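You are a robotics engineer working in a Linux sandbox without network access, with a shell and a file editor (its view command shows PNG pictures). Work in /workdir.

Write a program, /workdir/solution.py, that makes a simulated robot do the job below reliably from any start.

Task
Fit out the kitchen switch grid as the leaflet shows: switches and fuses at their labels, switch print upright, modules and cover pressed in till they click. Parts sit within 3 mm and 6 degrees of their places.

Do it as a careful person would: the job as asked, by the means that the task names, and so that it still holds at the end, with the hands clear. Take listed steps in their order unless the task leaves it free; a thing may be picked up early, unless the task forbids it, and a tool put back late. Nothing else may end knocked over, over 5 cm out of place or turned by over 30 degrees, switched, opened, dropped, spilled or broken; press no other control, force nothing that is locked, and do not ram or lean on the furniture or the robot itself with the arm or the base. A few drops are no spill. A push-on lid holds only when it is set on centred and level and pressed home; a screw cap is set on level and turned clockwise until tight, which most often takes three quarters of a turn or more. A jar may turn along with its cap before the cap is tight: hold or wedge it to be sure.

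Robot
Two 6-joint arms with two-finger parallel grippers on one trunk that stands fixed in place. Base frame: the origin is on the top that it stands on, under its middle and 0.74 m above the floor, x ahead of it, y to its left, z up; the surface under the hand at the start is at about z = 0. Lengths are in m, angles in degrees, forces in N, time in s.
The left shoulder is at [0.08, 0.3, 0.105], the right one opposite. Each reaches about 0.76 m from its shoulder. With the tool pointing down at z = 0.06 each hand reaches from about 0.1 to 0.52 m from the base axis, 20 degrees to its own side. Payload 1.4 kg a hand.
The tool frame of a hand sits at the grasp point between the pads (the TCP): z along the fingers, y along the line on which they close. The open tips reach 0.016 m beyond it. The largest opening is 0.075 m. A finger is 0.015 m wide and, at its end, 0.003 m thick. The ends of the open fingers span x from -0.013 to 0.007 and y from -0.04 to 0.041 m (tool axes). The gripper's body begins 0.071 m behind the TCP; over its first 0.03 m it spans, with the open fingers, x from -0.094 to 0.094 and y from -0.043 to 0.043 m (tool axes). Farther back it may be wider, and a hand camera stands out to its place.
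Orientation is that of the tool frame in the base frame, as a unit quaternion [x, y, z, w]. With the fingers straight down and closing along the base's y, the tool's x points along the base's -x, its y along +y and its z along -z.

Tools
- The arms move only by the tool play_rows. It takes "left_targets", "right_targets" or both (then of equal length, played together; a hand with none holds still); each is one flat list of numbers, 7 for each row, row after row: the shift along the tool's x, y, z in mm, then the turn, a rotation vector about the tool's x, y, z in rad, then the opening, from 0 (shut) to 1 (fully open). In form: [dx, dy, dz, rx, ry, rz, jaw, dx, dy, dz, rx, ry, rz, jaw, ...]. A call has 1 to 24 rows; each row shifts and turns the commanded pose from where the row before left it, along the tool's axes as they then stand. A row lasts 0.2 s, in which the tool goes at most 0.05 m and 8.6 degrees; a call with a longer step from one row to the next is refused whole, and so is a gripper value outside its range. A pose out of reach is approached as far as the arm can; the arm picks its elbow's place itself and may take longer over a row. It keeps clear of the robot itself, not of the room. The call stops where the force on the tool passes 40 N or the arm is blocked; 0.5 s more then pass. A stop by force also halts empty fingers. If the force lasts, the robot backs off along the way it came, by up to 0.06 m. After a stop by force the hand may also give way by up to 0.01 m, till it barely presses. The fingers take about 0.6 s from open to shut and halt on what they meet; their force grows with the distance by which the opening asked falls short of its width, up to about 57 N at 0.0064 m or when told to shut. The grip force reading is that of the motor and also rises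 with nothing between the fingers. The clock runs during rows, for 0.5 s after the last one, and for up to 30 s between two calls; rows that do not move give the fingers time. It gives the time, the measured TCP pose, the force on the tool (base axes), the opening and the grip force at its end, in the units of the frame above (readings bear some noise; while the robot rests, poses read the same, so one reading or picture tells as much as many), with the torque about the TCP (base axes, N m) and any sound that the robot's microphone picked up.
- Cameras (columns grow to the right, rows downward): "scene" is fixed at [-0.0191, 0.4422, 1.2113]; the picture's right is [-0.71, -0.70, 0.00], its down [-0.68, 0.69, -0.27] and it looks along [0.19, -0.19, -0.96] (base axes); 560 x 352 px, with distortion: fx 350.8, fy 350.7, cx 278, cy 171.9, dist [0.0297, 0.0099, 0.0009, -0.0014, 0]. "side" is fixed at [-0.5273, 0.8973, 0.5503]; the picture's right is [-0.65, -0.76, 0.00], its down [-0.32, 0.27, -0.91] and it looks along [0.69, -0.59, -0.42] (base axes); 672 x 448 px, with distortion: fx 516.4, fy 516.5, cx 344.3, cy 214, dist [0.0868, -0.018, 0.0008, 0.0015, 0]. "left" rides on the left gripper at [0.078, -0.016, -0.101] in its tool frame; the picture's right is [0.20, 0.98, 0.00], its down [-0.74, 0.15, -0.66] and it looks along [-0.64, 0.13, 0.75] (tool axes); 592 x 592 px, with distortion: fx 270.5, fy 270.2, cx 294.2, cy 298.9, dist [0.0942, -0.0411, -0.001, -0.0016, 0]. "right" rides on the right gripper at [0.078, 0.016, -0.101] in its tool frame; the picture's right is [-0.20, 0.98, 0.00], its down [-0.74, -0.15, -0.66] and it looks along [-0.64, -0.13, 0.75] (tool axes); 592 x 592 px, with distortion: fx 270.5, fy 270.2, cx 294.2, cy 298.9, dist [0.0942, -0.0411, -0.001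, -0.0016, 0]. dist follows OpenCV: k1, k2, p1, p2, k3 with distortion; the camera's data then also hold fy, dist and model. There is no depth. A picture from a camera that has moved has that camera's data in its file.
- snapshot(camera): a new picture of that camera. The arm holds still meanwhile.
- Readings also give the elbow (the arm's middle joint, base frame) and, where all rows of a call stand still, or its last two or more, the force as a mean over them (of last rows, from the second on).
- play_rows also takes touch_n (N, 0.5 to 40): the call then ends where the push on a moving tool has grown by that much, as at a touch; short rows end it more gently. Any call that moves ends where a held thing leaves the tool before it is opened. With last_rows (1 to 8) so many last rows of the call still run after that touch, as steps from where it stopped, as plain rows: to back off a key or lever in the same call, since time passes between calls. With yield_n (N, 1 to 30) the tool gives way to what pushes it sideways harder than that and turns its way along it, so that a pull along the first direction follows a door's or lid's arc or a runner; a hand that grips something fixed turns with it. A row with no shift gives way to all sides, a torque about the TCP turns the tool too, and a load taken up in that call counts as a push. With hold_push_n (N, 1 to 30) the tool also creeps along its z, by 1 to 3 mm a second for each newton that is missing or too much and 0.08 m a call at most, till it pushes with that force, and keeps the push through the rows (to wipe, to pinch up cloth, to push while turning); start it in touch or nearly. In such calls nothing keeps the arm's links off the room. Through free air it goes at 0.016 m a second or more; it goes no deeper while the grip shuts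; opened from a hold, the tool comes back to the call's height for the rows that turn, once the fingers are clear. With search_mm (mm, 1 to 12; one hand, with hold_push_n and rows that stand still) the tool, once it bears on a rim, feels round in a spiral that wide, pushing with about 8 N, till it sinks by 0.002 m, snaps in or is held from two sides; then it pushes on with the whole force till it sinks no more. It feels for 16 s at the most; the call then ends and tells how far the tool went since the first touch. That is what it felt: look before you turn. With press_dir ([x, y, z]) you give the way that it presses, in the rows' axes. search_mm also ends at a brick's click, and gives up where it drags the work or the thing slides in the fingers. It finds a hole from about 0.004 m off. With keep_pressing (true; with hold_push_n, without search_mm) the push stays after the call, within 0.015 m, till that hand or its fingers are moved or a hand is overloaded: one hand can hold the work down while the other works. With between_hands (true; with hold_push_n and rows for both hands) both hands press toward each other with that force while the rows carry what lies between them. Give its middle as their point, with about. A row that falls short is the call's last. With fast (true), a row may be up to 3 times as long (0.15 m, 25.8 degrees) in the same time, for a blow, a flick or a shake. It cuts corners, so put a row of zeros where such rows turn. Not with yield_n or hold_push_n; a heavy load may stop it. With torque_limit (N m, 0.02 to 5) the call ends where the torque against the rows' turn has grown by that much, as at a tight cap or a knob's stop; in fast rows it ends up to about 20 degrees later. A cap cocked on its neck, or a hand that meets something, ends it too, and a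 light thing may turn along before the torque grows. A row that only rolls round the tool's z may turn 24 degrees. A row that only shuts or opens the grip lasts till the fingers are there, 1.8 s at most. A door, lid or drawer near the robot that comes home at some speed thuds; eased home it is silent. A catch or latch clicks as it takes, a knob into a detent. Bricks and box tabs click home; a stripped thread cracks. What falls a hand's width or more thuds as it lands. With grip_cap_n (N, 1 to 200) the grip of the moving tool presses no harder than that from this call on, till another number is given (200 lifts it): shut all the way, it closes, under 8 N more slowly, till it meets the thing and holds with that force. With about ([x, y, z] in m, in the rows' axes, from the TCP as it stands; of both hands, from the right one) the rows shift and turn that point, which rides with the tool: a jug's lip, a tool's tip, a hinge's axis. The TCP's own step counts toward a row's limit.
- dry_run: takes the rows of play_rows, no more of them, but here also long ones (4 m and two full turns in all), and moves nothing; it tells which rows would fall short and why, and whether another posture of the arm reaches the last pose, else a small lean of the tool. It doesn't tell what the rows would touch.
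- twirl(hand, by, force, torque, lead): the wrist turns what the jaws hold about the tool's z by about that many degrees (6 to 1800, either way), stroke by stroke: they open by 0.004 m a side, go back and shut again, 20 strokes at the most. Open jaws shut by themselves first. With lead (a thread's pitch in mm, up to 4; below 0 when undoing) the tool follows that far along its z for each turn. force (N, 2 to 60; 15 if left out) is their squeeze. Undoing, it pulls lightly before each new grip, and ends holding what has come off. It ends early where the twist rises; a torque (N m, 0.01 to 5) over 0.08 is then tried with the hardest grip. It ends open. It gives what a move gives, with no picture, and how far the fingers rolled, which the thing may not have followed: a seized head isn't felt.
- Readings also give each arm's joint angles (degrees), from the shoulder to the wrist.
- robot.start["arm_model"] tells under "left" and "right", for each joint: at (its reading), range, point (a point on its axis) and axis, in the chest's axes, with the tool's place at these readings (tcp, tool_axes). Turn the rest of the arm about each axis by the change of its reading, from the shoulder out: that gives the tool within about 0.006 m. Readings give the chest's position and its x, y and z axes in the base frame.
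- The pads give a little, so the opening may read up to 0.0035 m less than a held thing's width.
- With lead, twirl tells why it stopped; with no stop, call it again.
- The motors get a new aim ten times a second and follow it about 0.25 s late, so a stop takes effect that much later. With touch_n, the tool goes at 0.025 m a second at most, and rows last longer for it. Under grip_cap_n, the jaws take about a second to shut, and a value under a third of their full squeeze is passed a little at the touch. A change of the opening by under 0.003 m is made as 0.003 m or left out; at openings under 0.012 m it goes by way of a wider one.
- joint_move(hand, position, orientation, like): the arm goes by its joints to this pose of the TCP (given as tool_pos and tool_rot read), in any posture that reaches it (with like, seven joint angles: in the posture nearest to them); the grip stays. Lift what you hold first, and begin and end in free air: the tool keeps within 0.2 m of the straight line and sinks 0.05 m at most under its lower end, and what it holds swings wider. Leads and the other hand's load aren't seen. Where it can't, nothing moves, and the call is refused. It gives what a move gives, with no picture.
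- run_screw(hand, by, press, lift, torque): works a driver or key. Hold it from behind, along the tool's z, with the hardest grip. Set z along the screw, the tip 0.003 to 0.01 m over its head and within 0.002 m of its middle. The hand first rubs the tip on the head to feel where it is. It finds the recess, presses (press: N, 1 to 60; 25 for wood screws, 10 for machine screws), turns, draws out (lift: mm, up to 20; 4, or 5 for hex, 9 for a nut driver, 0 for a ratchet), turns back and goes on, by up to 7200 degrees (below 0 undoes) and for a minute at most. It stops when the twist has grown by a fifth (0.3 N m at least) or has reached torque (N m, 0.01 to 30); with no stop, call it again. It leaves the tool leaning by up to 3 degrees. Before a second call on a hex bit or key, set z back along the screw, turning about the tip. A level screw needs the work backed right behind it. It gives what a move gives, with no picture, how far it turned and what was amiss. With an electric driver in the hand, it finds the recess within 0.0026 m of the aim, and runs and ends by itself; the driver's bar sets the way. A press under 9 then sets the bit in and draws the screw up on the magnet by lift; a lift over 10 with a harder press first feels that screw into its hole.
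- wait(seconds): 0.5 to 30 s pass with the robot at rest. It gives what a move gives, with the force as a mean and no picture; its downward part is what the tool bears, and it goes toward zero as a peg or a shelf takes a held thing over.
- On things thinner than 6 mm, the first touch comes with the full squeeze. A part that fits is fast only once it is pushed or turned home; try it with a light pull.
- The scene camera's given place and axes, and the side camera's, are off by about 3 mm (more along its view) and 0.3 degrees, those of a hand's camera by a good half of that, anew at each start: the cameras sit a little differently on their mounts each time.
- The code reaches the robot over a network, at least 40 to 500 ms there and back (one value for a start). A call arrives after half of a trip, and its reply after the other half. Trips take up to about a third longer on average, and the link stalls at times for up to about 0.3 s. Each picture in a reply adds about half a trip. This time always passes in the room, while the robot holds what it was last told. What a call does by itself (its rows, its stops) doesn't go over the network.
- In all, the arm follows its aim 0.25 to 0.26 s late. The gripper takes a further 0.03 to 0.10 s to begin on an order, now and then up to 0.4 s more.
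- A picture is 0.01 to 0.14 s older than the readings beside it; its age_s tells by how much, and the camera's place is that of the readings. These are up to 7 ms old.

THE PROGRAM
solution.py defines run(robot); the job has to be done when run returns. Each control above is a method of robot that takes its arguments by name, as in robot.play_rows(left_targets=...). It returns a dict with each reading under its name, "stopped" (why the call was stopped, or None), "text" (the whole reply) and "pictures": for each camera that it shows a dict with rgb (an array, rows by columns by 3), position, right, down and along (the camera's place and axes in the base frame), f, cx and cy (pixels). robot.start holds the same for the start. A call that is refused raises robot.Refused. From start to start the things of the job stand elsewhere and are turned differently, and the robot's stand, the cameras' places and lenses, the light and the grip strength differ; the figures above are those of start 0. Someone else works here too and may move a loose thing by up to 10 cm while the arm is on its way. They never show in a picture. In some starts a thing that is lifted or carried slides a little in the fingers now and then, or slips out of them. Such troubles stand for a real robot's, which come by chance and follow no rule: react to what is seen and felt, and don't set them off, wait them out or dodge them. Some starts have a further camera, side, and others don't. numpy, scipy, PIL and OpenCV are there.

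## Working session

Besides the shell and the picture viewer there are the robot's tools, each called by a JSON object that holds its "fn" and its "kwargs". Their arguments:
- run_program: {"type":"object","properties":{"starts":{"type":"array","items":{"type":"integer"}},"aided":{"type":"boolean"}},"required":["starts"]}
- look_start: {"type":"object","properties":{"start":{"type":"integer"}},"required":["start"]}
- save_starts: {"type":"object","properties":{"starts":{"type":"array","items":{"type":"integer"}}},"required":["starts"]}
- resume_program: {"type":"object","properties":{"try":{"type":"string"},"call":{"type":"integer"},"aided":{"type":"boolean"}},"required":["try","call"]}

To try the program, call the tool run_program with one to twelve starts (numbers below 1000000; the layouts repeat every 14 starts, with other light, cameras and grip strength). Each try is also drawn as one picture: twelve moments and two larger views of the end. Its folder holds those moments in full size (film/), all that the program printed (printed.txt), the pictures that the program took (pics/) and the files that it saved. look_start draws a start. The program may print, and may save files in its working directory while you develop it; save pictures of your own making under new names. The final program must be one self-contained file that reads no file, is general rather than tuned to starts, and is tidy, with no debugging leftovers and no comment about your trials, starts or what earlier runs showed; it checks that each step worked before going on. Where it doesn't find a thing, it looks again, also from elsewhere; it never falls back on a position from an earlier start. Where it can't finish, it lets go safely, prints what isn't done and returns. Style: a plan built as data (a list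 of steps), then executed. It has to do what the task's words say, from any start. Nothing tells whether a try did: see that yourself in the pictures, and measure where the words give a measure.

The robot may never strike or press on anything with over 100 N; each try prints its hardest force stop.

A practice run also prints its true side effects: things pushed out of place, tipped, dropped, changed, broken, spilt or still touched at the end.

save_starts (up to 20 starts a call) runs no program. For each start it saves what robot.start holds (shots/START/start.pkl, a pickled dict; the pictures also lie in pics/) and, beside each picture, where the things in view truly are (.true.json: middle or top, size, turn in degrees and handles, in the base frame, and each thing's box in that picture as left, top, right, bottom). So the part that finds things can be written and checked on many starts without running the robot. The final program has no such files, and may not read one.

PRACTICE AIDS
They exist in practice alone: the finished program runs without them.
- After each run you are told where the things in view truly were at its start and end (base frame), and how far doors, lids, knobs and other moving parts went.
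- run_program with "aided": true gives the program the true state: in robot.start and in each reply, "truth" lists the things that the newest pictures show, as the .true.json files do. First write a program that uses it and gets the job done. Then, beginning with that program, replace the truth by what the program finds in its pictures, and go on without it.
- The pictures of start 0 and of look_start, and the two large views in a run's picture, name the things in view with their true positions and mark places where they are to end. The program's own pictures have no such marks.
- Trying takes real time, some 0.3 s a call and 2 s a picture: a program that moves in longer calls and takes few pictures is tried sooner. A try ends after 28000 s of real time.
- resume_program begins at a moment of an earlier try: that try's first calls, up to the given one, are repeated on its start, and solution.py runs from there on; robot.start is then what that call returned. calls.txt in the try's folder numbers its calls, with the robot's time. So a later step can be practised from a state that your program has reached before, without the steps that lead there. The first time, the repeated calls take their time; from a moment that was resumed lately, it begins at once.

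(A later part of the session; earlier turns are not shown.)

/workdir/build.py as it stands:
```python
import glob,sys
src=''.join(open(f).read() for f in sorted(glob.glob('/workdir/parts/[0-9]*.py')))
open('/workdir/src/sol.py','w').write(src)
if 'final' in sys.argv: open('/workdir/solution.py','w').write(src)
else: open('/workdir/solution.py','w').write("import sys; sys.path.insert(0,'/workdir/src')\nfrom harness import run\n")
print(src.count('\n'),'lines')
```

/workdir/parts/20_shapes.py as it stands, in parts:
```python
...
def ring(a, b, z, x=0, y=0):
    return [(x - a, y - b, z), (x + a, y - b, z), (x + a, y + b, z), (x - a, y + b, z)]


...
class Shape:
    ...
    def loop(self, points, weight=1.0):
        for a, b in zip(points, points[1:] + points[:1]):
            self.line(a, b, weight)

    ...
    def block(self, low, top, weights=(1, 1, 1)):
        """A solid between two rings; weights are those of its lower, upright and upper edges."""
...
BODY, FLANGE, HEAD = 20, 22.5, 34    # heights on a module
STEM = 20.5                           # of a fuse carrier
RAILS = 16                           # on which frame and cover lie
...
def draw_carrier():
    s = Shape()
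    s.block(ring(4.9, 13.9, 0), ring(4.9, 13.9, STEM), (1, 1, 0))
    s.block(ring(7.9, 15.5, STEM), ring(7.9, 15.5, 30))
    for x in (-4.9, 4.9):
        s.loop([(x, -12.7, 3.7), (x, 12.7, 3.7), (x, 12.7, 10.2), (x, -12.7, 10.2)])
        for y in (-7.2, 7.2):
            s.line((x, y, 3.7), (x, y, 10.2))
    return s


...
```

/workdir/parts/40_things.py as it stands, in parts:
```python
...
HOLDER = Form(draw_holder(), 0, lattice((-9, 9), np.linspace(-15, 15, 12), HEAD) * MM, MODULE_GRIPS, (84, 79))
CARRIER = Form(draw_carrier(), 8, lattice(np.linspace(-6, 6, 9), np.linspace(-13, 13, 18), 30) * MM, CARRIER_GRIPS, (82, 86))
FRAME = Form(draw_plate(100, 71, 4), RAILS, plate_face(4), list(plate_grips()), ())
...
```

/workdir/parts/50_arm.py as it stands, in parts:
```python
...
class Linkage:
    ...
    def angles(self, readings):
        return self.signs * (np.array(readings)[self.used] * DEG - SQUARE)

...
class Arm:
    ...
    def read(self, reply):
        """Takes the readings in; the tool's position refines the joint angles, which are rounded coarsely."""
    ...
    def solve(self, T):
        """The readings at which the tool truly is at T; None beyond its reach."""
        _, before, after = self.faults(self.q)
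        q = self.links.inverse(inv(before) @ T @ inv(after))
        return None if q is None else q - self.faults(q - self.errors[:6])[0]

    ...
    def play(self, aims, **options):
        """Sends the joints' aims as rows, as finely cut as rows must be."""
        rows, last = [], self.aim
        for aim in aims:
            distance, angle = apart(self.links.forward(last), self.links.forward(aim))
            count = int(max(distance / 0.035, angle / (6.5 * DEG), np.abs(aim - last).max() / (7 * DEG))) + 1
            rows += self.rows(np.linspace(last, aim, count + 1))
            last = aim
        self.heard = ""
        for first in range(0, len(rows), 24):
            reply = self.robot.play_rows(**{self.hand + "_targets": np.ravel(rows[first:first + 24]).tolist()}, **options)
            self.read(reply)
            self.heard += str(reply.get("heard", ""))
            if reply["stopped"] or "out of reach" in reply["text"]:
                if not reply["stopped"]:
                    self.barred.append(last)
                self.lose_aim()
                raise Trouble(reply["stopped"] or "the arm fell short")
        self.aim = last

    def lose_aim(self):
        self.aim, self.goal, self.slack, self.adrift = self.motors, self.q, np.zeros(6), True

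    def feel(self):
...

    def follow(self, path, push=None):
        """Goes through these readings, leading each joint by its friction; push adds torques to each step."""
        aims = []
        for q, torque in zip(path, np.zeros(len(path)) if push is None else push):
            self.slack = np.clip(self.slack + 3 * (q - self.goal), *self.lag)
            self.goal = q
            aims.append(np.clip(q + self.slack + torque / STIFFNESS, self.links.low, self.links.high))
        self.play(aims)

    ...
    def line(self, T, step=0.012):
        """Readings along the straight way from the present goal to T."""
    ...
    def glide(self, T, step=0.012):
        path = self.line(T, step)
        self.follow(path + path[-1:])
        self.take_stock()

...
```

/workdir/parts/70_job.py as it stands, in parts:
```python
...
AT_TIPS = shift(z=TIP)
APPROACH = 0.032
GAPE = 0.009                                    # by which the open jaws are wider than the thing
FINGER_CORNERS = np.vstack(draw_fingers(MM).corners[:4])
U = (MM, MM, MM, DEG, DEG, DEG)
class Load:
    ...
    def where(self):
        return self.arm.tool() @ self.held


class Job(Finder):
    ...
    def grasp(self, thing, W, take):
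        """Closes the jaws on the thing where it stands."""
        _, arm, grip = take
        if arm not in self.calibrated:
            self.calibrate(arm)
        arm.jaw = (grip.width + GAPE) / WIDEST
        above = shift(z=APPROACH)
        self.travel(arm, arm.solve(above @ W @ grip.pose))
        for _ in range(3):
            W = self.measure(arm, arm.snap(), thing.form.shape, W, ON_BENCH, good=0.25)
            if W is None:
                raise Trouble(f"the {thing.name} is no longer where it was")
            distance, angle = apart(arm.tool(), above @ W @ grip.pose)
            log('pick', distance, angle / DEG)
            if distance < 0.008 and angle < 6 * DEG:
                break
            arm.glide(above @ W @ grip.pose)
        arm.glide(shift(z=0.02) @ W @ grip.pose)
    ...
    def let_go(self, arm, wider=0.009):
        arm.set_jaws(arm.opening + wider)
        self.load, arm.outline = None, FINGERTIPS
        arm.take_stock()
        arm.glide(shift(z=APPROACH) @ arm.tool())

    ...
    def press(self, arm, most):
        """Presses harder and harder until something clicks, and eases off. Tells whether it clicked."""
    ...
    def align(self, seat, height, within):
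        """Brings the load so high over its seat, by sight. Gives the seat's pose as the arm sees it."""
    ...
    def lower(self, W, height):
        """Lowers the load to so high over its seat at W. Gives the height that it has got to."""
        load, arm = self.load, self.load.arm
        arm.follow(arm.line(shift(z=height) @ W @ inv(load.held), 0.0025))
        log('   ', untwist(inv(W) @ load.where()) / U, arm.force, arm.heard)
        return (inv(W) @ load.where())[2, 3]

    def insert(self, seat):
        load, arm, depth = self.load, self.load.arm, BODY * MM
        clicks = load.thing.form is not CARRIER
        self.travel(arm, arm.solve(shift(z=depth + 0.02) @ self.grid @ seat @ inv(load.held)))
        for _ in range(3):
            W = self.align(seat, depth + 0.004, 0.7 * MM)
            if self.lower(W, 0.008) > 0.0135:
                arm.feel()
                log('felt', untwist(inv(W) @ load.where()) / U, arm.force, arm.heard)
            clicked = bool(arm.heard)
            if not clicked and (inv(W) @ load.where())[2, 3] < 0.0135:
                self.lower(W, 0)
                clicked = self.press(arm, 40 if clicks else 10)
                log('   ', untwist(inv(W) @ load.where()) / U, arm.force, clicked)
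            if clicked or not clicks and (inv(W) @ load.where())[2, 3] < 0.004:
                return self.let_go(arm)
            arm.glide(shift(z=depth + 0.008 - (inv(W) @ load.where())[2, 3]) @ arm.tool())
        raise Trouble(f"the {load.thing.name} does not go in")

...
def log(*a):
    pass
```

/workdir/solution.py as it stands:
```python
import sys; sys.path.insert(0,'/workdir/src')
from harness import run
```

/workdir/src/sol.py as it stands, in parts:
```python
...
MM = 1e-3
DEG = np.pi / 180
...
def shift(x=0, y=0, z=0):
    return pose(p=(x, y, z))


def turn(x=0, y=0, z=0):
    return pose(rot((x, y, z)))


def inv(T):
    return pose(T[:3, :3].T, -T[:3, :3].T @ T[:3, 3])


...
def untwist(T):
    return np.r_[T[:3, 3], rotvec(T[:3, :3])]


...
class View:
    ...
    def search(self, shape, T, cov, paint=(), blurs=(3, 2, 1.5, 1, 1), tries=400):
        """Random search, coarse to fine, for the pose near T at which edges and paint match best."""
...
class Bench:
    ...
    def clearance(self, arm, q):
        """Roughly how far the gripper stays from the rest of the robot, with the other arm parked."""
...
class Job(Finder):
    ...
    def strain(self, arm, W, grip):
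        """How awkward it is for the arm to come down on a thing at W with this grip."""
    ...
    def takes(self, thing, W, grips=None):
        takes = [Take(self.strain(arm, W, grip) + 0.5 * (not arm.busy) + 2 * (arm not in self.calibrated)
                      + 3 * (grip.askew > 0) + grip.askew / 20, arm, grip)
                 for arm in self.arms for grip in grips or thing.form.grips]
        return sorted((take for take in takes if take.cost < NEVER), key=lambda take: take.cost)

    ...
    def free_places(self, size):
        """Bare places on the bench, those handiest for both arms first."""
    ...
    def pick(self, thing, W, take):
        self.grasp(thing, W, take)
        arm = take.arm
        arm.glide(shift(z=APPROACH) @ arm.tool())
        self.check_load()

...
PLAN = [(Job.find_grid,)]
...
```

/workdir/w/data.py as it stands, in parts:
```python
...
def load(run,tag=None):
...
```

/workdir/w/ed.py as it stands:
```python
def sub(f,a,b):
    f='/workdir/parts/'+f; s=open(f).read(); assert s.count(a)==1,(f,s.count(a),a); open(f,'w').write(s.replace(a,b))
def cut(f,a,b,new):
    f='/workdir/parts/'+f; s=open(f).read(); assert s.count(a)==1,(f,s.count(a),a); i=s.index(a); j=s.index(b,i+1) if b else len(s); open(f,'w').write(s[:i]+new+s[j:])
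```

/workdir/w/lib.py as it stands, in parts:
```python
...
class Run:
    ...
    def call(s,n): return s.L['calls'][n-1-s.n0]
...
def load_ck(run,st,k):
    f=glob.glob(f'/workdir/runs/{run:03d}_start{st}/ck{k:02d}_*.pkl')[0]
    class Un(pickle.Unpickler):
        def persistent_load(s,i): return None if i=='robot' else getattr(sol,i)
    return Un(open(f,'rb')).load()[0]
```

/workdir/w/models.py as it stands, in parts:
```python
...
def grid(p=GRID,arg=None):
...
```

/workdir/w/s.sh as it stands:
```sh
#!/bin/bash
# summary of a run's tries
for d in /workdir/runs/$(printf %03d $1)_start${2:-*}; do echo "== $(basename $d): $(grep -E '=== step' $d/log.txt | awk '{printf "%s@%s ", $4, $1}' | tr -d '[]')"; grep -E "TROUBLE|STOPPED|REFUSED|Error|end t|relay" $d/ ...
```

{"fn": "resume_program", "kwargs": {"try": "015_start0", "call": 442}}

```text
start 0: the program ran to its end; ended at 1785 s after 627 calls; force stops 0; side effects: sg fuse2 is still touched; picture: runs/016_start0/film.png
truly, at the start (base frame, m): thirteen amp fuse carrier middle [0.137, -0.158, 0.023], turned 155.0 degrees; three amp fuse carrier middle [0.12, -0.086, 0.023], turned 155.0 degrees; three amp fuse carrier middle [0.179, -0.178, 0.023], turned 155.0 degrees; thirteen amp fuse carrier middle [0.204, -0.125, 0.023], turned 155.0 degrees; five amp fuse carrier middle [0.162, -0.106, 0.023], turned 155.0 degrees; thirteen amp fuse carrier middle [0.096, -0.139, 0.023], turned 155.0 degrees; locking frame middle [0.435, 0.607, 0.018], turned -96.0 degrees; oven switch module middle [0.404, 0.425, 0.019], turned -103.0 degrees; hob switch module middle [0.126, 0.485, 0.019], turned -70.0 degrees; hood switch module middle [0.313, 0.568, 0.019], turned -93.0 degrees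; microwave switch module middle [0.239, 0.651, 0.019], turned -51.0 degrees; fridge switch module middle [0.109, 0.542, 0.019], turned -113.0 degrees; washer switch module middle [0.317, 0.462, 0.019], turned -87.0 degrees; fuse module middle [0.119, 0.2, 0.017], turned -62.0 degrees; fuse module middle [0.156, 0.06, 0.017], turned -78.0 degrees; fuse module middle [0.09, 0.076, 0.017], turned -81.0 degrees
truly, at the end (base frame, m): thirteen amp fuse carrier middle [0.137, -0.158, 0.023], turned 155.0 degrees; three amp fuse carrier middle [0.231, 0.339, 0.054], turned 90.0 degrees; three amp fuse carrier middle [0.432, 0.395, 0.289], turned -166.0 degrees; thirteen amp fuse carrier middle [0.204, -0.125, 0.023], turned 155.0 degrees; five amp fuse carrier middle [0.162, -0.106, 0.023], turned 155.0 degrees; thirteen amp fuse carrier middle [0.231, 0.365, 0.053], turned -91.0 degrees; locking frame middle [0.435, 0.607, 0.018], turned -96.0 degrees; oven switch module middle [0.299, 0.365, 0.044], turned -90.0 degrees; hob switch module middle [0.299, 0.339, 0.044], turned -90.0 degrees; hood switch module middle [0.299, 0.313, 0.044], turned -90.0 degrees; microwave switch module middle [0.299, 0.287, 0.043], turned -90.0 degrees; fridge switch module middle [0.299, 0.261, 0.044], turned -90.0 degrees; washer switch module middle [0.299, 0.235, 0.044], turned -90.0 degrees; fuse module middle [0.231, 0.235, 0.041], turned 90.0 degrees; fuse module middle [0.231, 0.339, 0.042], turned 90.0 degrees; fuse module middle [0.231, 0.261, 0.041], turned -90.0 degrees
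```

```bash
cd /workdir; ls runs | tail -1; w/s.sh 16; grep -E "  \[|felt|seated" runs/016*/log.txt | cut -c1-100 | head -40
```

```text
016_start0
== 016_start0: 13@442 14@712 15@768 
[513] TROUBLE the fuse carrier does not go in
[559] STOPPED stopped in row 2 (left hand): it sank and bears again, or is held from two sides; the commanded pose is now the meas
[559] TROUBLE stopped in row 2 (left hand): it sank and bears again, or is held from two sides; the commanded pose is now the meas
[676] TROUBLE the fuse carrier does not go in
[725] relay 2.1053 left 0 [0.32 0.1  0.  ] 0.0
[843] TROUBLE the fuse carrier does not go in
[891] TROUBLE the fuse carrier does not go in
[966] TROUBLE the fuse carrier does not go in
[1067] TROUBLE the fuse carrier does not go in
[1069] end t 1784.4 real 1102 cpu 51
[464]     [-1.1  -0.23 17.1  -0.84  0.03  0.05] [ 0.3  0.9 10.9] 
[465] felt [-0.4  -0.66 17.66 -2.43 -0.26 -0.87] [ 0.8 -0.7 10.2] 
[484]     [-1.06  1.49 14.83 -0.25  0.02  0.02] [-0.1  0.2 21.6] 
[485] felt [-1.36  1.84 16.79 -0.99  0.54 -0.52] [ 0.8 -1.   7.6] 
[511]     [-2.44  5.58 15.49  0.06  0.49 -0.04] [ 0.4 -0.6 20.4] 
[512] felt [-2.53  6.01 16.88 -0.61  0.87 -0.27] [ 0.  -1.3  9. ] 
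[558]     [ 0.45 -1.4  15.88 -0.66 -0.24 -0.04] [-1.5  0.7  9.1] 
[572]     [-1.72  0.32 17.08 -0.68  0.27 -0.23] [-1.5 -1.   7.3] 
[573] felt [-1.89  0.05 17.   -1.22  1.57 -1.16] [ 0.1 -1.3 10.1] 
[623]     [ 1.82 -4.6  15.71 -2.05 -0.84  0.03] [-2.3 -0.7 16.2] 
[624] felt [ 1.86 -4.76 15.49 -3.64 -0.29 -1.03] [0.1 0.  8.2] 
[674]     [-1.06  5.97 16.53  0.56 -0.24 -0.29] [ 0.3  0.8 20. ] 
[675] felt [-1.16  6.6  16.87 -0.32  0.74 -1.62] [ 1.8 -0.3  9.9] 
[686]     [-0.28 -0.27 16.87 -0.5  -0.3  -0.27] [ 1.1  1.7 10.1] 
[687] felt [-0.12 -0.53 16.97 -1.75  0.01 -1.76] [-0.4 -0.9  8.1] 
[706]     [ 2.06  1.26  1.22  0.18 -0.61  0.2 ] [ 0.8 -0.4  0.6] 
[707]     [ 2.17  1.3  -2.66  0.19 -0.61  0.23] [1.2 0.  7.7] 
[709]     [ 1.88  1.05 -2.7  -0.17 -0.1   0.22] [0.3 0.8 7.6] False
[712] seated 0.6 [ 0.03 -0.03 -0.98  0.23 -0.08 -0.05]
[762]     [-1.52 -0.19  7.81 -0.02  0.25 -0.1 ] [-0.5 -0.1  0.6] 
[763]     [-1.49 -0.01  0.29 -0.01  0.25 -0.1 ] [-0.2  0.3 -0.4] 
[765]     [-2.56 -0.34 -0.61 -0.03  0.37 -0.3 ] [ 0.8 -0.2  2.6] False
[768] seated 0.7 [-0.07  0.05 -0.79  0.   -0.53  0.13]
[790]     [ 0.14 -0.46 17.81 -0.34 -0.02 -0.07] [ 0.3 -1.8 12. ] 
[791] felt [ 0.13 -0.99 17.69 -0.68  0.87 -1.49] [-0.3 -2.4 10.3] 
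[813]     [-0.83 -0.2  17.42 -0.73  0.14 -0.09] [-0.1 -1.3 18.4] 
[814] felt [-0.37  0.36 17.63 -1.22  0.05 -0.81] [ 1.3 -1.8  9.1] 
[841]     [ 0.31  4.57 16.23  0.44 -0.11 -0.33] [ 0.1 -0.8 19.9] 
[842] felt [ 0.86  4.47 17.99 -0.85 -0.43 -1.03] [ 1.4 -2.6  9.3] 
[857]     [-0.67  0.27 18.26 -0.53  0.25 -0.03] [-0.2 -0.9 12.3] 
[858] felt [-0.71 -0.21 18.6  -1.85  0.32 -1.34] [ 0.2 -2.3  9.9] 
[869]     [ 0.22  4.62 16.32  0.08  0.12  0.15] [ 1.4 -0.9 18.8] 
[870] felt [ 1.25  4.71 17.97 -1.1  -0.49 -0.18] [ 1.3 -2.1  9.7] 
[889]     [-0.6   3.49 17.12 -0.18  0.12 -0.17] [ 1.  -1.5 20. ] 
[890] felt [ 0.3   3.69 18.01 -1.16 -0.58 -0.97] [ 1.8 -2.4  9.6] 
[924]     [-0.43 -1.19 18.07 -0.73 -0.04 -0.52] [ 1.9 -1.2 11.9] 
[925] felt [-0.53 -1.64 18.19 -1.18  0.92 -1.61] [-1.6 -0.9  9.5] 
[928]     [ 1.37 -2.42 16.47 -0.71 -0.65  0.56] [-0.7 -0.8 18.5] 
[929] felt [ 3.39 -2.59 17.43 -2.73 -1.39  0.62] [ 0.8 -1.3  9.8] 
[964]     [ 0.36  5.07 16.37 -0.03 -0.07 -0.21] [ 0.8 -1.  20. ] 
```

```bash
cd /workdir/w && python - <<'E'
from lib import *
r=Run(16)
for n in (465,485,559,573,687,791,858):
    c=r.call(n); print(n,round(c[2]['t']-r.call(n-1)[2]['t'],1),[l[:330] for l in c[2]['text'].split('\n') if not l.startswith(('t:','left_','right_','chest','left joints'))])
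E
```

```text
465 16.9 ['the left tool went since the first touch: [-0.0005, 0.0002, 0.0002]']
485 17.0 ['the left tool went since the first touch: [-0.0006, 0.0, 0.0]']
559 6.3 ['the left tool went since the first touch: [-0.0007, 0.0017, -0.019]', 'stopped in row 2 (left hand): it sank and bears again, or is held from two sides; the commanded pose is now the measured one']
573 17.0 ['the left tool went since the first touch: [0.0001, 0.0005, 0.0001]']
687 17.1 ['the left tool went since the first touch: [-0.0004, 0.0001, 0.0002]']
791 17.0 ['the left tool went since the first touch: [0.0003, 0.0004, -0.0001]']
858 17.0 ['the left tool went since the first touch: [-0.0004, 0.0001, 0.0003]']
```

```bash
cd /workdir/w && python - <<'E'
from ed import *
f='50_arm.py'
sub(f,'''                self.lose_aim()
''','''                self.aim, self.goal, self.slack, self.adrift = self.motors, self.q, np.zeros(6), True
''')
cut(f,'    def lose_aim(self):','    def follow(','')
f='20_shapes.py'
sub(f,"STEM = 20.5                           # of a fuse carrier","STEM, CAP = 20, 29.2                 # heights on a fuse carrier")
cut(f,'    s.block(ring(4.9, 13.9, 0)','    return s','''    s.block(ring(4.85, 13.58, 0), ring(4.85, 13.58, STEM), (1, 1, 0))
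    s.block(ring(7.62, 15.3, STEM), ring(7.62, 15.3, CAP))
    for x in (-4.85, 4.85):
        s.loop([(x, -12.5, 3.5), (x, 12.5, 3.5), (x, 12.5, 9.9), (x, -12.5, 9.9)])
        for y in (-7.12, 7.12):
            s.line((x, y, 3.5), (x, y, 9.9))
''')
sub('40_things.py',"np.linspace(-13, 13, 18), 30)","np.linspace(-13, 13, 18), CAP)")
f='70_job.py'
cut(f,'''        for _ in range(3):
            W = self.align(seat, depth''','''            arm.glide(shift(z=depth + 0.008 - ''','''        for x, y in HOPS:
            W = self.align(seat @ shift(x * MM, y * MM), depth + 0.003, 0.6 * MM)
            if self.lower(W, 0.009) < 0.014:
                clicked = bool(arm.heard)
                self.lower(W, 0)
                clicked = clicked or self.press(arm, 40 if clicks else 10)
                log('   ', untwist(inv(W) @ load.where()) / U, arm.force, clicked)
                if clicked or not clicks and (inv(W) @ load.where())[2, 3] < 0.004:
                    return self.let_go(arm)
''')
sub(f,"depth + 0.008 - (inv","depth + 0.005 - (inv")
sub(f,"APPROACH = 0.032\n","APPROACH = 0.032\nHOPS = [(0, 0), (0, 0), (1.1, 0), (-1.1, 0), (0, 0.9), (0, -0.9), (2, 0), (-2, 0)]    # mm off a slot, try after try\n")
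E
cd .. && python build.py
```

```text
1539 lines
```

{"fn": "resume_program", "kwargs": {"try": "015_start0", "call": 442}}

```text
start 0: the program ran to its end; ended at 1064 s after 195 calls; force stops 0; side effects: none; picture: runs/017_start0/film.png
truly, at the start (base frame, m): thirteen amp fuse carrier middle [0.137, -0.158, 0.023], turned 155.0 degrees; three amp fuse carrier middle [0.12, -0.086, 0.023], turned 155.0 degrees; three amp fuse carrier middle [0.179, -0.178, 0.023], turned 155.0 degrees; thirteen amp fuse carrier middle [0.204, -0.125, 0.023], turned 155.0 degrees; five amp fuse carrier middle [0.162, -0.106, 0.023], turned 155.0 degrees; thirteen amp fuse carrier middle [0.096, -0.139, 0.023], turned 155.0 degrees; locking frame middle [0.435, 0.607, 0.018], turned -96.0 degrees; oven switch module middle [0.404, 0.425, 0.019], turned -103.0 degrees; hob switch module middle [0.126, 0.485, 0.019], turned -70.0 degrees; hood switch module middle [0.313, 0.568, 0.019], turned -93.0 degrees; microwave switch module middle [0.239, 0.651, 0.019], turned -51.0 degrees; fridge switch module middle [0.109, 0.542, 0.019], turned -113.0 degrees; washer switch module middle [0.317, 0.462, 0.019], turned -87.0 degrees; fuse module middle [0.119, 0.2, 0.017], turned -62.0 degrees; fuse module middle [0.156, 0.06, 0.017], turned -78.0 degrees; fuse module middle [0.09, 0.076, 0.017], turned -81.0 degrees
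truly, at the end (base frame, m): thirteen amp fuse carrier middle [0.231, 0.287, 0.053], turned -90.0 degrees; three amp fuse carrier middle [0.231, 0.339, 0.054], turned 90.0 degrees; three amp fuse carrier middle [0.231, 0.313, 0.053], turned -90.0 degrees; thirteen amp fuse carrier middle [0.203, -0.125, 0.023], turned 155.0 degrees; five amp fuse carrier middle [0.162, -0.105, 0.023], turned 155.0 degrees; thirteen amp fuse carrier middle [0.231, 0.365, 0.053], turned -90.0 degrees; locking frame middle [0.435, 0.607, 0.018], turned -96.0 degrees; oven switch module middle [0.299, 0.365, 0.044], turned -90.0 degrees; hob switch module middle [0.299, 0.339, 0.044], turned -90.0 degrees; hood switch module middle [0.299, 0.313, 0.044], turned -90.0 degrees; microwave switch module middle [0.299, 0.287, 0.043], turned -90.0 degrees; fridge switch module middle [0.299, 0.261, 0.044], turned -90.0 degrees; washer switch module middle [0.299, 0.235, 0.044], turned -90.0 degrees; fuse module middle [0.231, 0.235, 0.041], turned 90.0 degrees; fuse module middle [0.231, 0.339, 0.041], turned 90.0 degrees; fuse module middle [0.231, 0.261, 0.041], turned -90.0 degrees
```

```bash
cd /workdir; w/s.sh 17; awk '/=== step 13 /,/=== step 19 /' runs/017*/log.txt | grep -E "  \[|seated" | grep -v False | cut -c1-80 | head -30;  awk '/=== step 19 /,0' runs/017*/log.txt | cut -c1-150 | sed 's/np.float64//g; s/  */ /g' | head -70
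```

```text
== 017_start0: 13@442 14@492 15@549 16@583 17@618 
[504] relay 2.2409 left 0 [0.32 0.1  0.  ] 0.0
[621] TROUBLE the fuse carrier is out of reach
[625] TROUBLE the fuse carrier is out of reach
[629] TROUBLE the fuse carrier is out of reach
[633] TROUBLE the fuse carrier is out of reach
[637] end t 1064.0 real 262 cpu 31
[476]     [ 1.39 -2.82 19.03 -1.1  -0.31  0.17] [ 0.9 -0.7 10.3] 
[486]     [-0.24  0.    9.47 -0.04 -0.17 -0.38] [-0.9  0.8  1.5] 
[487]     [-0.27  0.23  0.63 -0.02 -0.17 -0.38] [ 0.   0.5 -0.3] 
[492] seated 0.57 [-0.03 -0.19  0.13  0.37 -0.49  0.12]
[543]     [-0.09 -0.54  9.28 -0.19 -0.03 -0.18] [ 0.6 -1.1  1.9] 
[544]     [-0.04 -0.08  0.98  0.03 -0.03 -0.18] [-0.8 -0.8  3.8] 
[549] seated 0.7 [ 0.09  0.13  0.33 -0.16  0.13  0.14]
[577]     [ 0.3  -0.4   9.68  0.13  0.    0.13] [0.5 0.5 1.1] 
[578]     [-0.03 -0.39  0.7   0.2  -0.13 -0.26] [-0.1  0.   0.9] 
[583] seated 0.61 [-0.06 -0.27  0.5   0.73 -0.32  0.1 ]
[612]     [ 0.44 -0.21  9.28 -0.05 -0.11  0.  ] [ 0.3 -0.8  0.6] 
[613]     [ 0.39  0.1   0.37 -0.08 -0.08  0.01] [-0.1  0.   0.5] 
[618] seated 0.65 [ 0.07 -0.16  0.41  0.41 -0.3   0.02]
```

```bash
cd /workdir/w && awk '/=== step 17 /,0' ../runs/017*/log.txt | cut -c1-150 | sed 's/np.float64//g; s/  */ /g' | head -8; awk '/=== step 13 /,/=== step 14 /' ../runs/017*/log.txt | grep -E "miss" | cut -c1-90; python - <<'E'
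from lib import *
job=load_ck(17,0,17); th,seats=PLAN[17][1:]
W=shift(.159,-.106,.008)@turn(z=-26*DEG)
for k in job.takes(th,W)[:6]: print(k.arm.hand,round(k.cost,2),k.grip.lean,k.grip.width,round(job.clearance(k.arm,k.arm.solve(W@k.grip.pose)),3),(k.arm.solve(W@k.grip.pose)/DEG).round())
print(list(itertools.islice(job.free_places(.045),4)))
for g in th.form.grips:
    if g.cost<2:
        a=job.arms[0]; q=a.solve(W@g.pose); print(g.lean,None if q is None else (q/DEG).round(),job.strain(a,W,g),[job.strain(a,job.grid@s,g) for s in seats])
E
```

```text
[618] === step 17 t 1018.2 real 231
[618] genuine 586 fuse carrier black [ 0.25 -0.38] [ 0.21 0.39 -0.79 -0.34 0. 0.29]
[618] genuine 586 fuse carrier black [ 0.1 -0.62] [ 0.26 0.24 -1.01 -0.05 1. 0.08]
[618] genuine 586 fuse carrier black [ 0.11 -0.64] [ 0.21 0.1 -1. -0.06 0. 1.42]
[618] genuine 586 fuse carrier black [ 0.08 -0.22] [ 0.33 0.34 -1.31 -0.11 1. 0.51]
[621] genuine 621 fuse carrier black [ 0.51 -0.52] [ 0.37 0.25 -0.18 0. 0. 0.07]
[621] genuine 621 fuse carrier black [ 0.08 -0.22] [ 0.34 0.36 -1.15 -0.12 1. 0.56]
[621] measure part 621 0.29 [ 0.32 0.04 0.14 -0.01 0.17 -0.81] ('at', array([ 82.66, -217.89, 10.65]), (174.9))
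[458] miss [ 1.26 -4.74 23.18 -0.22 -1.29  0.04]
[467] miss [-1.09  0.57 -1.04  0.26  0.76  0.13]
[475] miss [ 0.31 -0.56 -0.8   0.11  0.25 -0.06]
[478] miss [ 4.27 -7.9   8.8  -2.1  -1.19  0.67]
[485] miss [-0.01  0.08 -0.07 -0.08  0.2   0.06]
left 0.77 10 0.016 0.042 [-76.  34. -14. -27.  -5. -40.]
left 1.12 20 0.016 0.046 [-73.  27.  -2. -39. -12. -41.]
left 1.7 30 0.016 0.044 [-70.  20.   9. -51. -20. -42.]
left 2.49 40 0.016 0.043 [-67.  16.  19. -63. -28. -41.]
right 2.5 0 0.016 0.043 [ 63.   0.  33. -33.  -0.   1.]
right 2.62 -10 0.031 0.033 [ 45.  -4.  39. -32.   9. -70.]
[array([0.16, 0.02, 0.  ]), array([0.24, 0.06, 0.  ]), array([ 0.24, -0.02,  0.  ]), array([0.16, 0.1 , 0.  ])]
0 [-71.  42. -26. -15.   1.  45.] inf [np.float64(4.0666936771849294e-05), np.float64(4.0666936771849294e-05)]
10 [-74.  34. -14. -26.   9.  47.] 2.6450716555165057 [np.float64(0.12204903175159654), np.float64(0.12110701828232351)]
-10 [-69.  52. -42.  -2.  -6.  42.] inf [np.float64(0.12110701828232351), np.float64(0.12204903175159654)]
0 [ -80.   29.   -5.  -23.    2. -127.] inf [np.float64(4.0666936771849294e-05), np.float64(4.0666936771849294e-05)]
10 [ -76.   35.  -16.  -12.   -6. -131.] inf [np.float64(0.12110701828232351), np.float64(0.12204903175159654)]
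-10 [ -83.   24.    4.  -33.   10. -123.] inf [np.float64(0.12204903175159654), np.float64(0.12110701828232351)]
```

```bash
cd /workdir/w && cat > gen.py <<'E'
import re,sys,glob,numpy as np,collections
np.set_printoptions(precision=2,suppress=True,linewidth=200)
# genuine-feature statistics, split by whether the place was later picked for that thing
G=collections.defaultdict(list)
for f in sum([glob.glob(f'/workdir/runs/{int(a):03d}_*/log.txt') for a in sys.argv[2:]],[]):
    t=open(f).read(); picks=collections.defaultdict(list)
    for blk in t.split('=== step')[1:]:
        m=re.search(r'genuine \d+ (.*?) (\w+) \[',blk)
        for p in re.findall(r"measure part.*?array\(\[(.*?)\]\).*\n.*pick.*\n(?:.*\n){0,4}?.*opening",blk):
            if m: picks[m.group(1),m.group(2)].append(np.array([float(x) for x in p.split(',')][:2])/1000)
    for n,c,p,v in re.findall(r'genuine \d+ (.*?) (\w+) \[(.*?)\] \[(.*?)\]',t):
        if sys.argv[1] not in n: continue
        p=np.array(p.split(),float); true=any(np.linalg.norm(p-q)<.02 for q in picks[n,c]); G[n,c,true].append(np.r_[np.array(v.split(),float),p])
print('score outline bright red hollow ink')
for k in sorted(G):
    a=np.array(G[k])
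    if k[2]: print(k,len(a),*np.percentile(a[:,:6],[0,15,50,100],0))
    else: print(k,len(a),*a[np.argsort(-a[:,0])[:4]],sep='\n    ')
E
python gen.py carrier 15 17
```

```text
score outline bright red hollow ink
('fuse carrier', 'black', False)
    12
    [ 0.61  0.7  -0.68 -0.17  0.    1.31  0.16 -0.1 ]
    [ 0.37  0.25 -0.18  0.    0.    0.07  0.51 -0.52]
    [ 0.35  0.36 -1.13 -0.12  1.    0.52  0.08 -0.22]
    [ 0.35  0.2  -0.19 -0.    0.    0.1   0.51 -0.52]
('fuse carrier', 'black', True) 2 [ 0.58  0.82 -0.91 -0.19  0.    0.94] [ 0.6   0.84 -0.86 -0.19  0.    0.96] [ 0.65  0.88 -0.74 -0.18  0.    1.02] [ 0.71  0.93 -0.56 -0.18  0.    1.1 ]
('fuse carrier', 'brown', False)
    30
    [ 0.61  0.39 -0.45  0.14  0.    0.78  0.18 -0.56]
    [ 0.59  0.39 -0.48  0.15  0.    0.81  0.19 -0.56]
    [ 0.58  0.22 -1.13  0.08  0.    0.62  0.34 -0.25]
    [ 0.49  0.31 -1.23  0.12  1.    0.75  0.19 -0.55]
('fuse carrier', 'brown', True) 28 [ 0.34  0.31 -1.26  0.1   0.    0.42] [ 0.4   0.42 -0.9   0.12  0.    0.65] [ 0.48  0.57 -0.46  0.14  0.    0.76] [ 0.63  0.66 -0.13  0.24  0.    1.35]
('fuse carrier', 'red', True) 20 [ 0.44  0.63 -1.02  0.52  0.    0.57] [ 0.45  0.69 -0.83  0.62  0.    0.7 ] [ 0.53  0.7  -0.71  0.73  0.    0.77] [ 0.63  0.75 -0.11  0.85  0.    0.92]
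```

```bash
cd /workdir && wc -l parts/*.py && cat cfg.json && cat build.py && cat src/harness.py && cat parts/10_geometry.py parts/20_shapes.py
```

```text
   93 parts/10_geometry.py
  166 parts/20_shapes.py
  214 parts/30_vision.py
  154 parts/40_things.py
  237 parts/50_arm.py
  203 parts/60_eyes.py
  144 parts/65_finder.py
  328 parts/70_job.py
 1539 total
{"resume":"/workdir/runs/015_start0/ck13_442.pkl"}
import glob,sys
src=''.join(open(f).read() for f in sorted(glob.glob('/workdir/parts/[0-9]*.py')))
open('/workdir/src/sol.py','w').write(src)
if 'final' in sys.argv: open('/workdir/solution.py','w').write(src)
else: open('/workdir/solution.py','w').write("import sys; sys.path.insert(0,'/workdir/src')\nfrom harness import run\n")
print(src.count('\n'),'lines')
"""Development wrapper: logs, overlays, checkpoints."""
import sys,pickle,json,time,traceback,io,os,numpy as np,cv2
import sol
from sol import *
np.set_printoptions(precision=2,suppress=True,linewidth=200)
CFG=json.load(open('/workdir/cfg.json'))
class Rec:
    def __init__(s,robot): s._r=robot; s.start=robot.start; s.Refused=robot.Refused; s.calls=[]; s.n=0; s.t=0; s.truth=None
    def __getattr__(s,name):
        def f(**k):
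            s.n+=1
            try: r=getattr(s._r,name)(**k)
            except s._r.Refused as e: s.calls.append((name,k,('refused',str(e)))); log('REFUSED',name,e); raise
            s.t=r.get('t',s.t); s.truth=r.get('truth',s.truth)
            c=dict(r); c['pictures']={a:{x:y for x,y in p.items() if x!='rgb'} for a,p in r.get('pictures',{}).items()}
            s.calls.append((name,k,c))
            if r.get('stopped'): log('STOPPED',r['stopped'])
            return r
        return f
REC=None; OUT=open('log.txt','w'); TRACKS=[]
def log(*a):
    print(f'[{REC.n if REC else 0}]',*[round(float(x),4) if isinstance(x,(float,np.floating)) else x for x in a],file=OUT,flush=True)
sol.log=log
_init=View.__init__
def init(s,*a,**k): _init(s,*a,**k); s.n=REC.n if REC else 0
View.__init__=init
_track=View.track
def track(s,shape,T,cov,*a,**k):
    f=_track(s,shape,T,cov,*a,**k); i=s.shown(shape,f.T)
    TRACKS.append(dict(n=s.n,T0=T,cov=cov,T=f.T,info=f.info,score=f.score,uv=s.pixels(move(f.T,shape.points[i])).astype(np.float32),npts=len(shape.points),q=getattr(s,'q',None),cam=s.T)); return f
View.track=track
_measure=Bench.measure
def measure(s,arm,view,shape,W=None,*a,**k):
    W0=s.grid if W is None else W; r=_measure(s,arm,view,shape,W,*a,**k); t=TRACKS[-1]; t.update(hand=arm.hand,grid=W is None,ok=r is not None,mount=arm.camera)
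    log('  measure','grid' if W is None else 'part',view.n,round(t['score'],2),untwist(inv(t['T0'])@t['T'])/(MM,MM,MM,DEG,DEG,DEG),'' if r is None or W is None else ('at',r[:3,3]*1000,round(yaw_of(r)/DEG,1)))
    return r
Bench.measure=measure
class P(pickle.Pickler):
    def persistent_id(s,o):
        if o is REC: return 'robot'
        for n in ('SWITCH','HOLDER','CARRIER','FRAME','COVER','GRID'):
            if o is getattr(sol,n): return n
class U(pickle.Unpickler):
    def persistent_load(s,i): return REC if i=='robot' else getattr(sol,i)
def gs(s): return {k:({} if k=='fields' else v) for k,v in s.__dict__.items() if k!='image'}
View.__getstate__=gs
def run(robot):
    global REC
    REC=Rec(robot); first=0; t0=time.time()
    if CFG.get('resume'):
        job,first,REC.n=U(open(CFG['resume'],'rb')).load()
    else: job=Job(REC)
    try:
        for k,(step,*args) in enumerate(PLAN):
            if k<first or (CFG.get('steps') and k not in CFG['steps']): continue
            if CFG.get('ck',1): P(open(f'ck{k:02d}_{REC.n}.pkl','wb')).dump((job,k,REC.n))
            log('=== step',k,'t',REC.t,'real',round(time.time()-t0))
            if hasattr(job,'do'):
                if not job.do(step,*args): break
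            else: step(job,*args)
            log('errors',*[a.errors/np.r_[[DEG]*12,sol.U,sol.U] for a in job.calibrated],'grid',job.grid[:3,3]*1000,round(yaw_of(job.grid)/DEG,1))
        if hasattr(job,'finish'): job.finish()
    except Exception: log(traceback.format_exc()); print(traceback.format_exc()[-600:])
    finally:
        log('end t',REC.t,'real',round(time.time()-t0),'cpu',round(time.process_time()))
        pickle.dump(dict(n0=REC.n-len(REC.calls),calls=REC.calls,tracks=TRACKS,start={k:v for k,v in robot.start.items()}),open('log.pkl','wb'))
"""Fits out the kitchen switch grid as its leaflet shows.

Parts are found by colour and measured by fitting edge models to the hand cameras' pictures. The same
fits calibrate the arms. Lengths are in m, except the drawings of the things, which are in mm.
"""
import itertools
from collections import namedtuple
from functools import cached_property

import cv2
import numpy as np
from scipy.spatial import ConvexHull
from scipy.spatial.transform import Rotation

MM = 1e-3
DEG = np.pi / 180


class Trouble(Exception):
    """A step did not go as intended."""


# ---------------------------------------------------------------- geometry

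def skew(v):
    return np.array([[0, -v[2], v[1]], [v[2], 0, -v[0]], [-v[1], v[0], 0.0]])


def rot(v):
    return cv2.Rodrigues(np.asarray(v, float))[0]


def rotvec(R):
    return Rotation.from_matrix(R).as_rotvec()


def pose(R=None, p=(0, 0, 0)):
    T = np.eye(4)
    T[:3, 3] = p
    if R is not None:
        T[:3, :3] = R
    return T


def shift(x=0, y=0, z=0):
    return pose(p=(x, y, z))


def turn(x=0, y=0, z=0):
    return pose(rot((x, y, z)))


def inv(T):
    return pose(T[:3, :3].T, -T[:3, :3].T @ T[:3, 3])


def move(T, points):
    return np.asarray(points, float) @ T[:3, :3].T + T[:3, 3]


def twist(x):
    return pose(rot(x[3:]), x[:3])


def untwist(T):
    return np.r_[T[:3, 3], rotvec(T[:3, :3])]


def adjoint(T):
    R = T[:3, :3]
    return np.block([[R, skew(T[:3, 3]) @ R], [np.zeros((3, 3)), R]])


def spread(*sigma):
    """Covariance of a pose from three deviations in mm and three in degrees."""
    return np.diag(np.r_[np.array(sigma[:3]) * MM, np.array(sigma[3:]) * DEG] ** 2)


def carried(cov, T):
    """A pose covariance as seen from the frame in which its own frame stands at T."""
    return adjoint(T) @ cov @ adjoint(T).T


def yaw_of(T):
    return np.arctan2(T[1, 0], T[0, 0])


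def apart(A, B):
    """Distance and angle between two poses."""
    x = untwist(inv(A) @ B)
    return np.linalg.norm(x[:3]), np.linalg.norm(x[3:])


# ---------------------------------------------------------------- drawings of the things (mm)

def ring(a, b, z, x=0, y=0):
    return [(x - a, y - b, z), (x + a, y - b, z), (x + a, y + b, z), (x - a, y + b, z)]


def lattice(xs, ys, z=0):
    return np.stack(np.meshgrid(xs, ys, z), -1).reshape(-1, 3)


class Shape:
    """Convex solids, which hide what lies behind them, and short pieces of the edges that show."""

    def __init__(self):
        self.corners, self.solids = [], []
        self.points, self.steps, self.weights = np.zeros((0, 3)), np.zeros((0, 3)), np.zeros(0)

    def line(self, a, b, weight=1.0, piece=3.0):
        a, b = np.array(a, float), np.array(b, float)
        n = max(1, round(np.linalg.norm(b - a) / piece))
        self.points = np.vstack([self.points, (a + np.outer((np.arange(n) + 0.5) / n, b - a)) * MM])
        self.steps = np.vstack([self.steps, np.tile((b - a) * MM / n, (n, 1))])
        self.weights = np.r_[self.weights, [weight] * n]

    def loop(self, points, weight=1.0):
        for a, b in zip(points, points[1:] + points[:1]):
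            self.line(a, b, weight)

    def solid(self, points):
        points = np.array(points, float) * MM
        self.corners.append(points)
        self.solids.append(np.unique(ConvexHull(points).equations.round(7), axis=0))

    def block(self, low, top, weights=(1, 1, 1)):
        """A solid between two rings; weights are those of its lower, upright and upper edges."""
        self.solid(low + top)
        if weights[0]:
            self.loop(low, weights[0])
        for a, b in zip(low, top) if weights[1] else ():
            self.line(a, b, weights[1])
        if weights[2]:
            self.loop(top, weights[2])

    def plus(self, other, T, weight=1.0):
        both = Shape()
        both.corners = self.corners + [move(T, c) for c in other.corners]
        both.solids = self.solids + other.placed(T)
        both.points = np.vstack([self.points, move(T, other.points)])
        both.steps = np.vstack([self.steps, other.steps @ T[:3, :3].T])
        both.weights = np.r_[self.weights, other.weights * weight]
        return both

    def placed(self, T):
        return [planes @ inv(T) for planes in self.solids]


PITCH, ROW = 26, 34                  # the grid's slots
GRID_TOP = 44                        # over the bench
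BODY, FLANGE, HEAD = 20, 22.5, 34    # heights on a module
STEM, CAP = 20, 29.2                 # heights on a fuse carrier
RAILS = 16                           # on which frame and cover lie


def draw_fingers(opening):
    s = Shape()
    for side in (1, -1):
        def at(*points):
            return [(x, side * (y + opening / 2 / MM), z) for x, y, z in points]
        tip = at((5.9, 0, 16), (5.9, 3, 16), (-6.4, 3, 15.3), (-6.4, 0, 15.3))
        knee = at((6.2, 1, -11.3), (6.2, 7.7, -11.3), (-28.6, 7.7, -11.3), (-28.6, 1, -11.3))
        root = at((6.8, 2.6, -58), (6.8, 26.5, -58), (-67.5, 26.5, -58), (-67.5, 2.6, -58))
        back, belly = at((6.5, 18.5, -38), (-52.5, 2.1, -40))
        s.solid(tip + knee)
        s.solid(knee + root)
        s.line(tip[0], tip[1], 3, piece=1.5)
        for a, b in ((tip[0], tip[3]), (tip[1], knee[1]), (knee[1], back), (tip[3], belly)):
            s.line(a, b, piece=1.5)
    s.solid(ring(40, 90, -56, -25) + ring(40, 90, -150, -25))
    return s


def draw_grid():
    """Origin in the middle of the top; x runs along the rows as the labels read, y towards the switches."""
    s = Shape()
    half_x, half_y, slot_x, slot_y, lead, deep = 100, 70, 10.93, 19.4, 1.12, 1.66
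    for a, b in zip(ring(half_x, half_y, 0), ring(half_x, half_y, -30)):
        s.line(a, b, 0.5)
    s.loop(ring(half_x, half_y, 0))
    s.loop(ring(half_x, half_y, -30), 0.2)
    s.solid(ring(half_x, half_y, -3) + ring(half_x, half_y, -30))
    columns = (np.arange(6) - 2.5) * PITCH
    xs = [-half_x] + [x + d for x in columns for d in (-slot_x, slot_x)] + [half_x]
    ys = [-half_y] + [y + d for y in (-ROW, ROW) for d in (-slot_y, slot_y)] + [half_y]
    walls = [(x0, x1, -half_y, half_y) for x0, x1 in zip(xs[::2], xs[1::2])]
    walls += [(-half_x, half_x, y0, y1) for y0, y1 in zip(ys[::2], ys[1::2])]
    for x0, x1, y0, y1 in walls:
        a, b, x, y = (x1 - x0) / 2, (y1 - y0) / 2, (x0 + x1) / 2, (y0 + y1) / 2
        s.solid(ring(a - lead, b - lead, 0, x, y) + ring(a, b, -deep, x, y) + ring(a, b, -30, x, y))
    for x in columns:
        for y in (-ROW, ROW):
            s.loop(ring(slot_x, slot_y, -deep, x, y), 0.7)
            s.loop(ring(slot_x + lead, slot_y + lead, 0, x, y), 0.3)
        s.loop(ring(12.06, 5.05, 0.25, x, 5.45))
    s.line((-78, -10.5, 0.25), (78, -10.5, 0.25))
    for side in (-1, 1):
        s.line((78 * side, -10.5, 0.25), (78 * side, 0, 0.25))
        for y in (-ROW, ROW):
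            s.loop([(89 * side + 4 * np.cos(a), y + 4 * np.sin(a), 0) for a in np.arange(8) * np.pi / 4])
    return s


def draw_module():
    s = Shape()
    s.block(ring(10.4, 19.1, 0), ring(10.4, 19.1, BODY), (1, 1, 0))
    s.block(ring(12.45, 23, BODY), ring(12.45, 23, FLANGE))
    return s


def draw_switch():
    """The rocker's raised, printed half lies towards y."""
    s = draw_module()
    s.block(ring(11.7, 17.2, FLANGE), ring(11.7, 17.2, HEAD - 1.3), (0.2, 1, 0.6))
    s.block(ring(11.7, 17.2, HEAD - 1.3), ring(10.4, 15.9, HEAD), (0, 0, 0.6))
    s.block(ring(9.4, 14.2, HEAD), ring(9.4, 14.2, 35.5)[:2] + ring(9.4, 14.2, 38.8)[2:], (0.2, 1, 1))
    return s


def draw_holder():
    s = draw_module()
    s.block(ring(11.7, 17.2, FLANGE), ring(11.7, 17.2, HEAD), (0.2, 1, 1))
    s.solids.pop()
    s.solid(ring(11.7, 17.2, FLANGE) + ring(11.7, 17.2, HEAD - 2))
    for side in (-1, 1):
        s.solid(ring(2.65, 17.2, HEAD, 9.05 * side) + ring(3.15, 17.2, HEAD - 1.4, 8.55 * side))
        s.solid(ring(11.7, 1.05, HEAD, 0, 16.15 * side) + ring(11.7, 1.7, HEAD - 1.4, 0, 15.5 * side))
    s.loop(ring(5.4, 13.8, HEAD - 1.4))
    s.loop(ring(6.4, 15.1, HEAD), 0.5)
    return s


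def draw_carrier():
    s = Shape()
    s.block(ring(4.85, 13.58, 0), ring(4.85, 13.58, STEM), (1, 1, 0))
    s.block(ring(7.62, 15.3, STEM), ring(7.62, 15.3, CAP))
    for x in (-4.85, 4.85):
        s.loop([(x, -12.5, 3.5), (x, 12.5, 3.5), (x, 12.5, 9.9), (x, -12.5, 9.9)])
        for y in (-7.12, 7.12):
            s.line((x, y, 3.5), (x, y, 9.9))
    return s


def draw_plate(half_x, half_y, thick):
    s = Shape()
    window_x, window_y = 77.8, 17.8
    for a, b, y in ((half_x, half_y, 0), (window_x, window_y, ROW), (window_x, window_y, -ROW)):
        s.loop(ring(a, b, thick, 0, y))
        s.loop(ring(a, b, 0, 0, y), 0.7)
    bars = [(half_x, ROW - window_y, 0, 0)]
    for side in (-1, 1):
        bars.append((half_x, (half_y - ROW - window_y) / 2, 0, side * (half_y + ROW + window_y) / 2))
        bars.append(((half_x - window_x) / 2, half_y, side * (half_x + window_x) / 2, 0))
    for a, b, x, y in bars:
        s.solid(ring(a, b, 0, x, y) + ring(a, b, thick, x, y))
    return s
```

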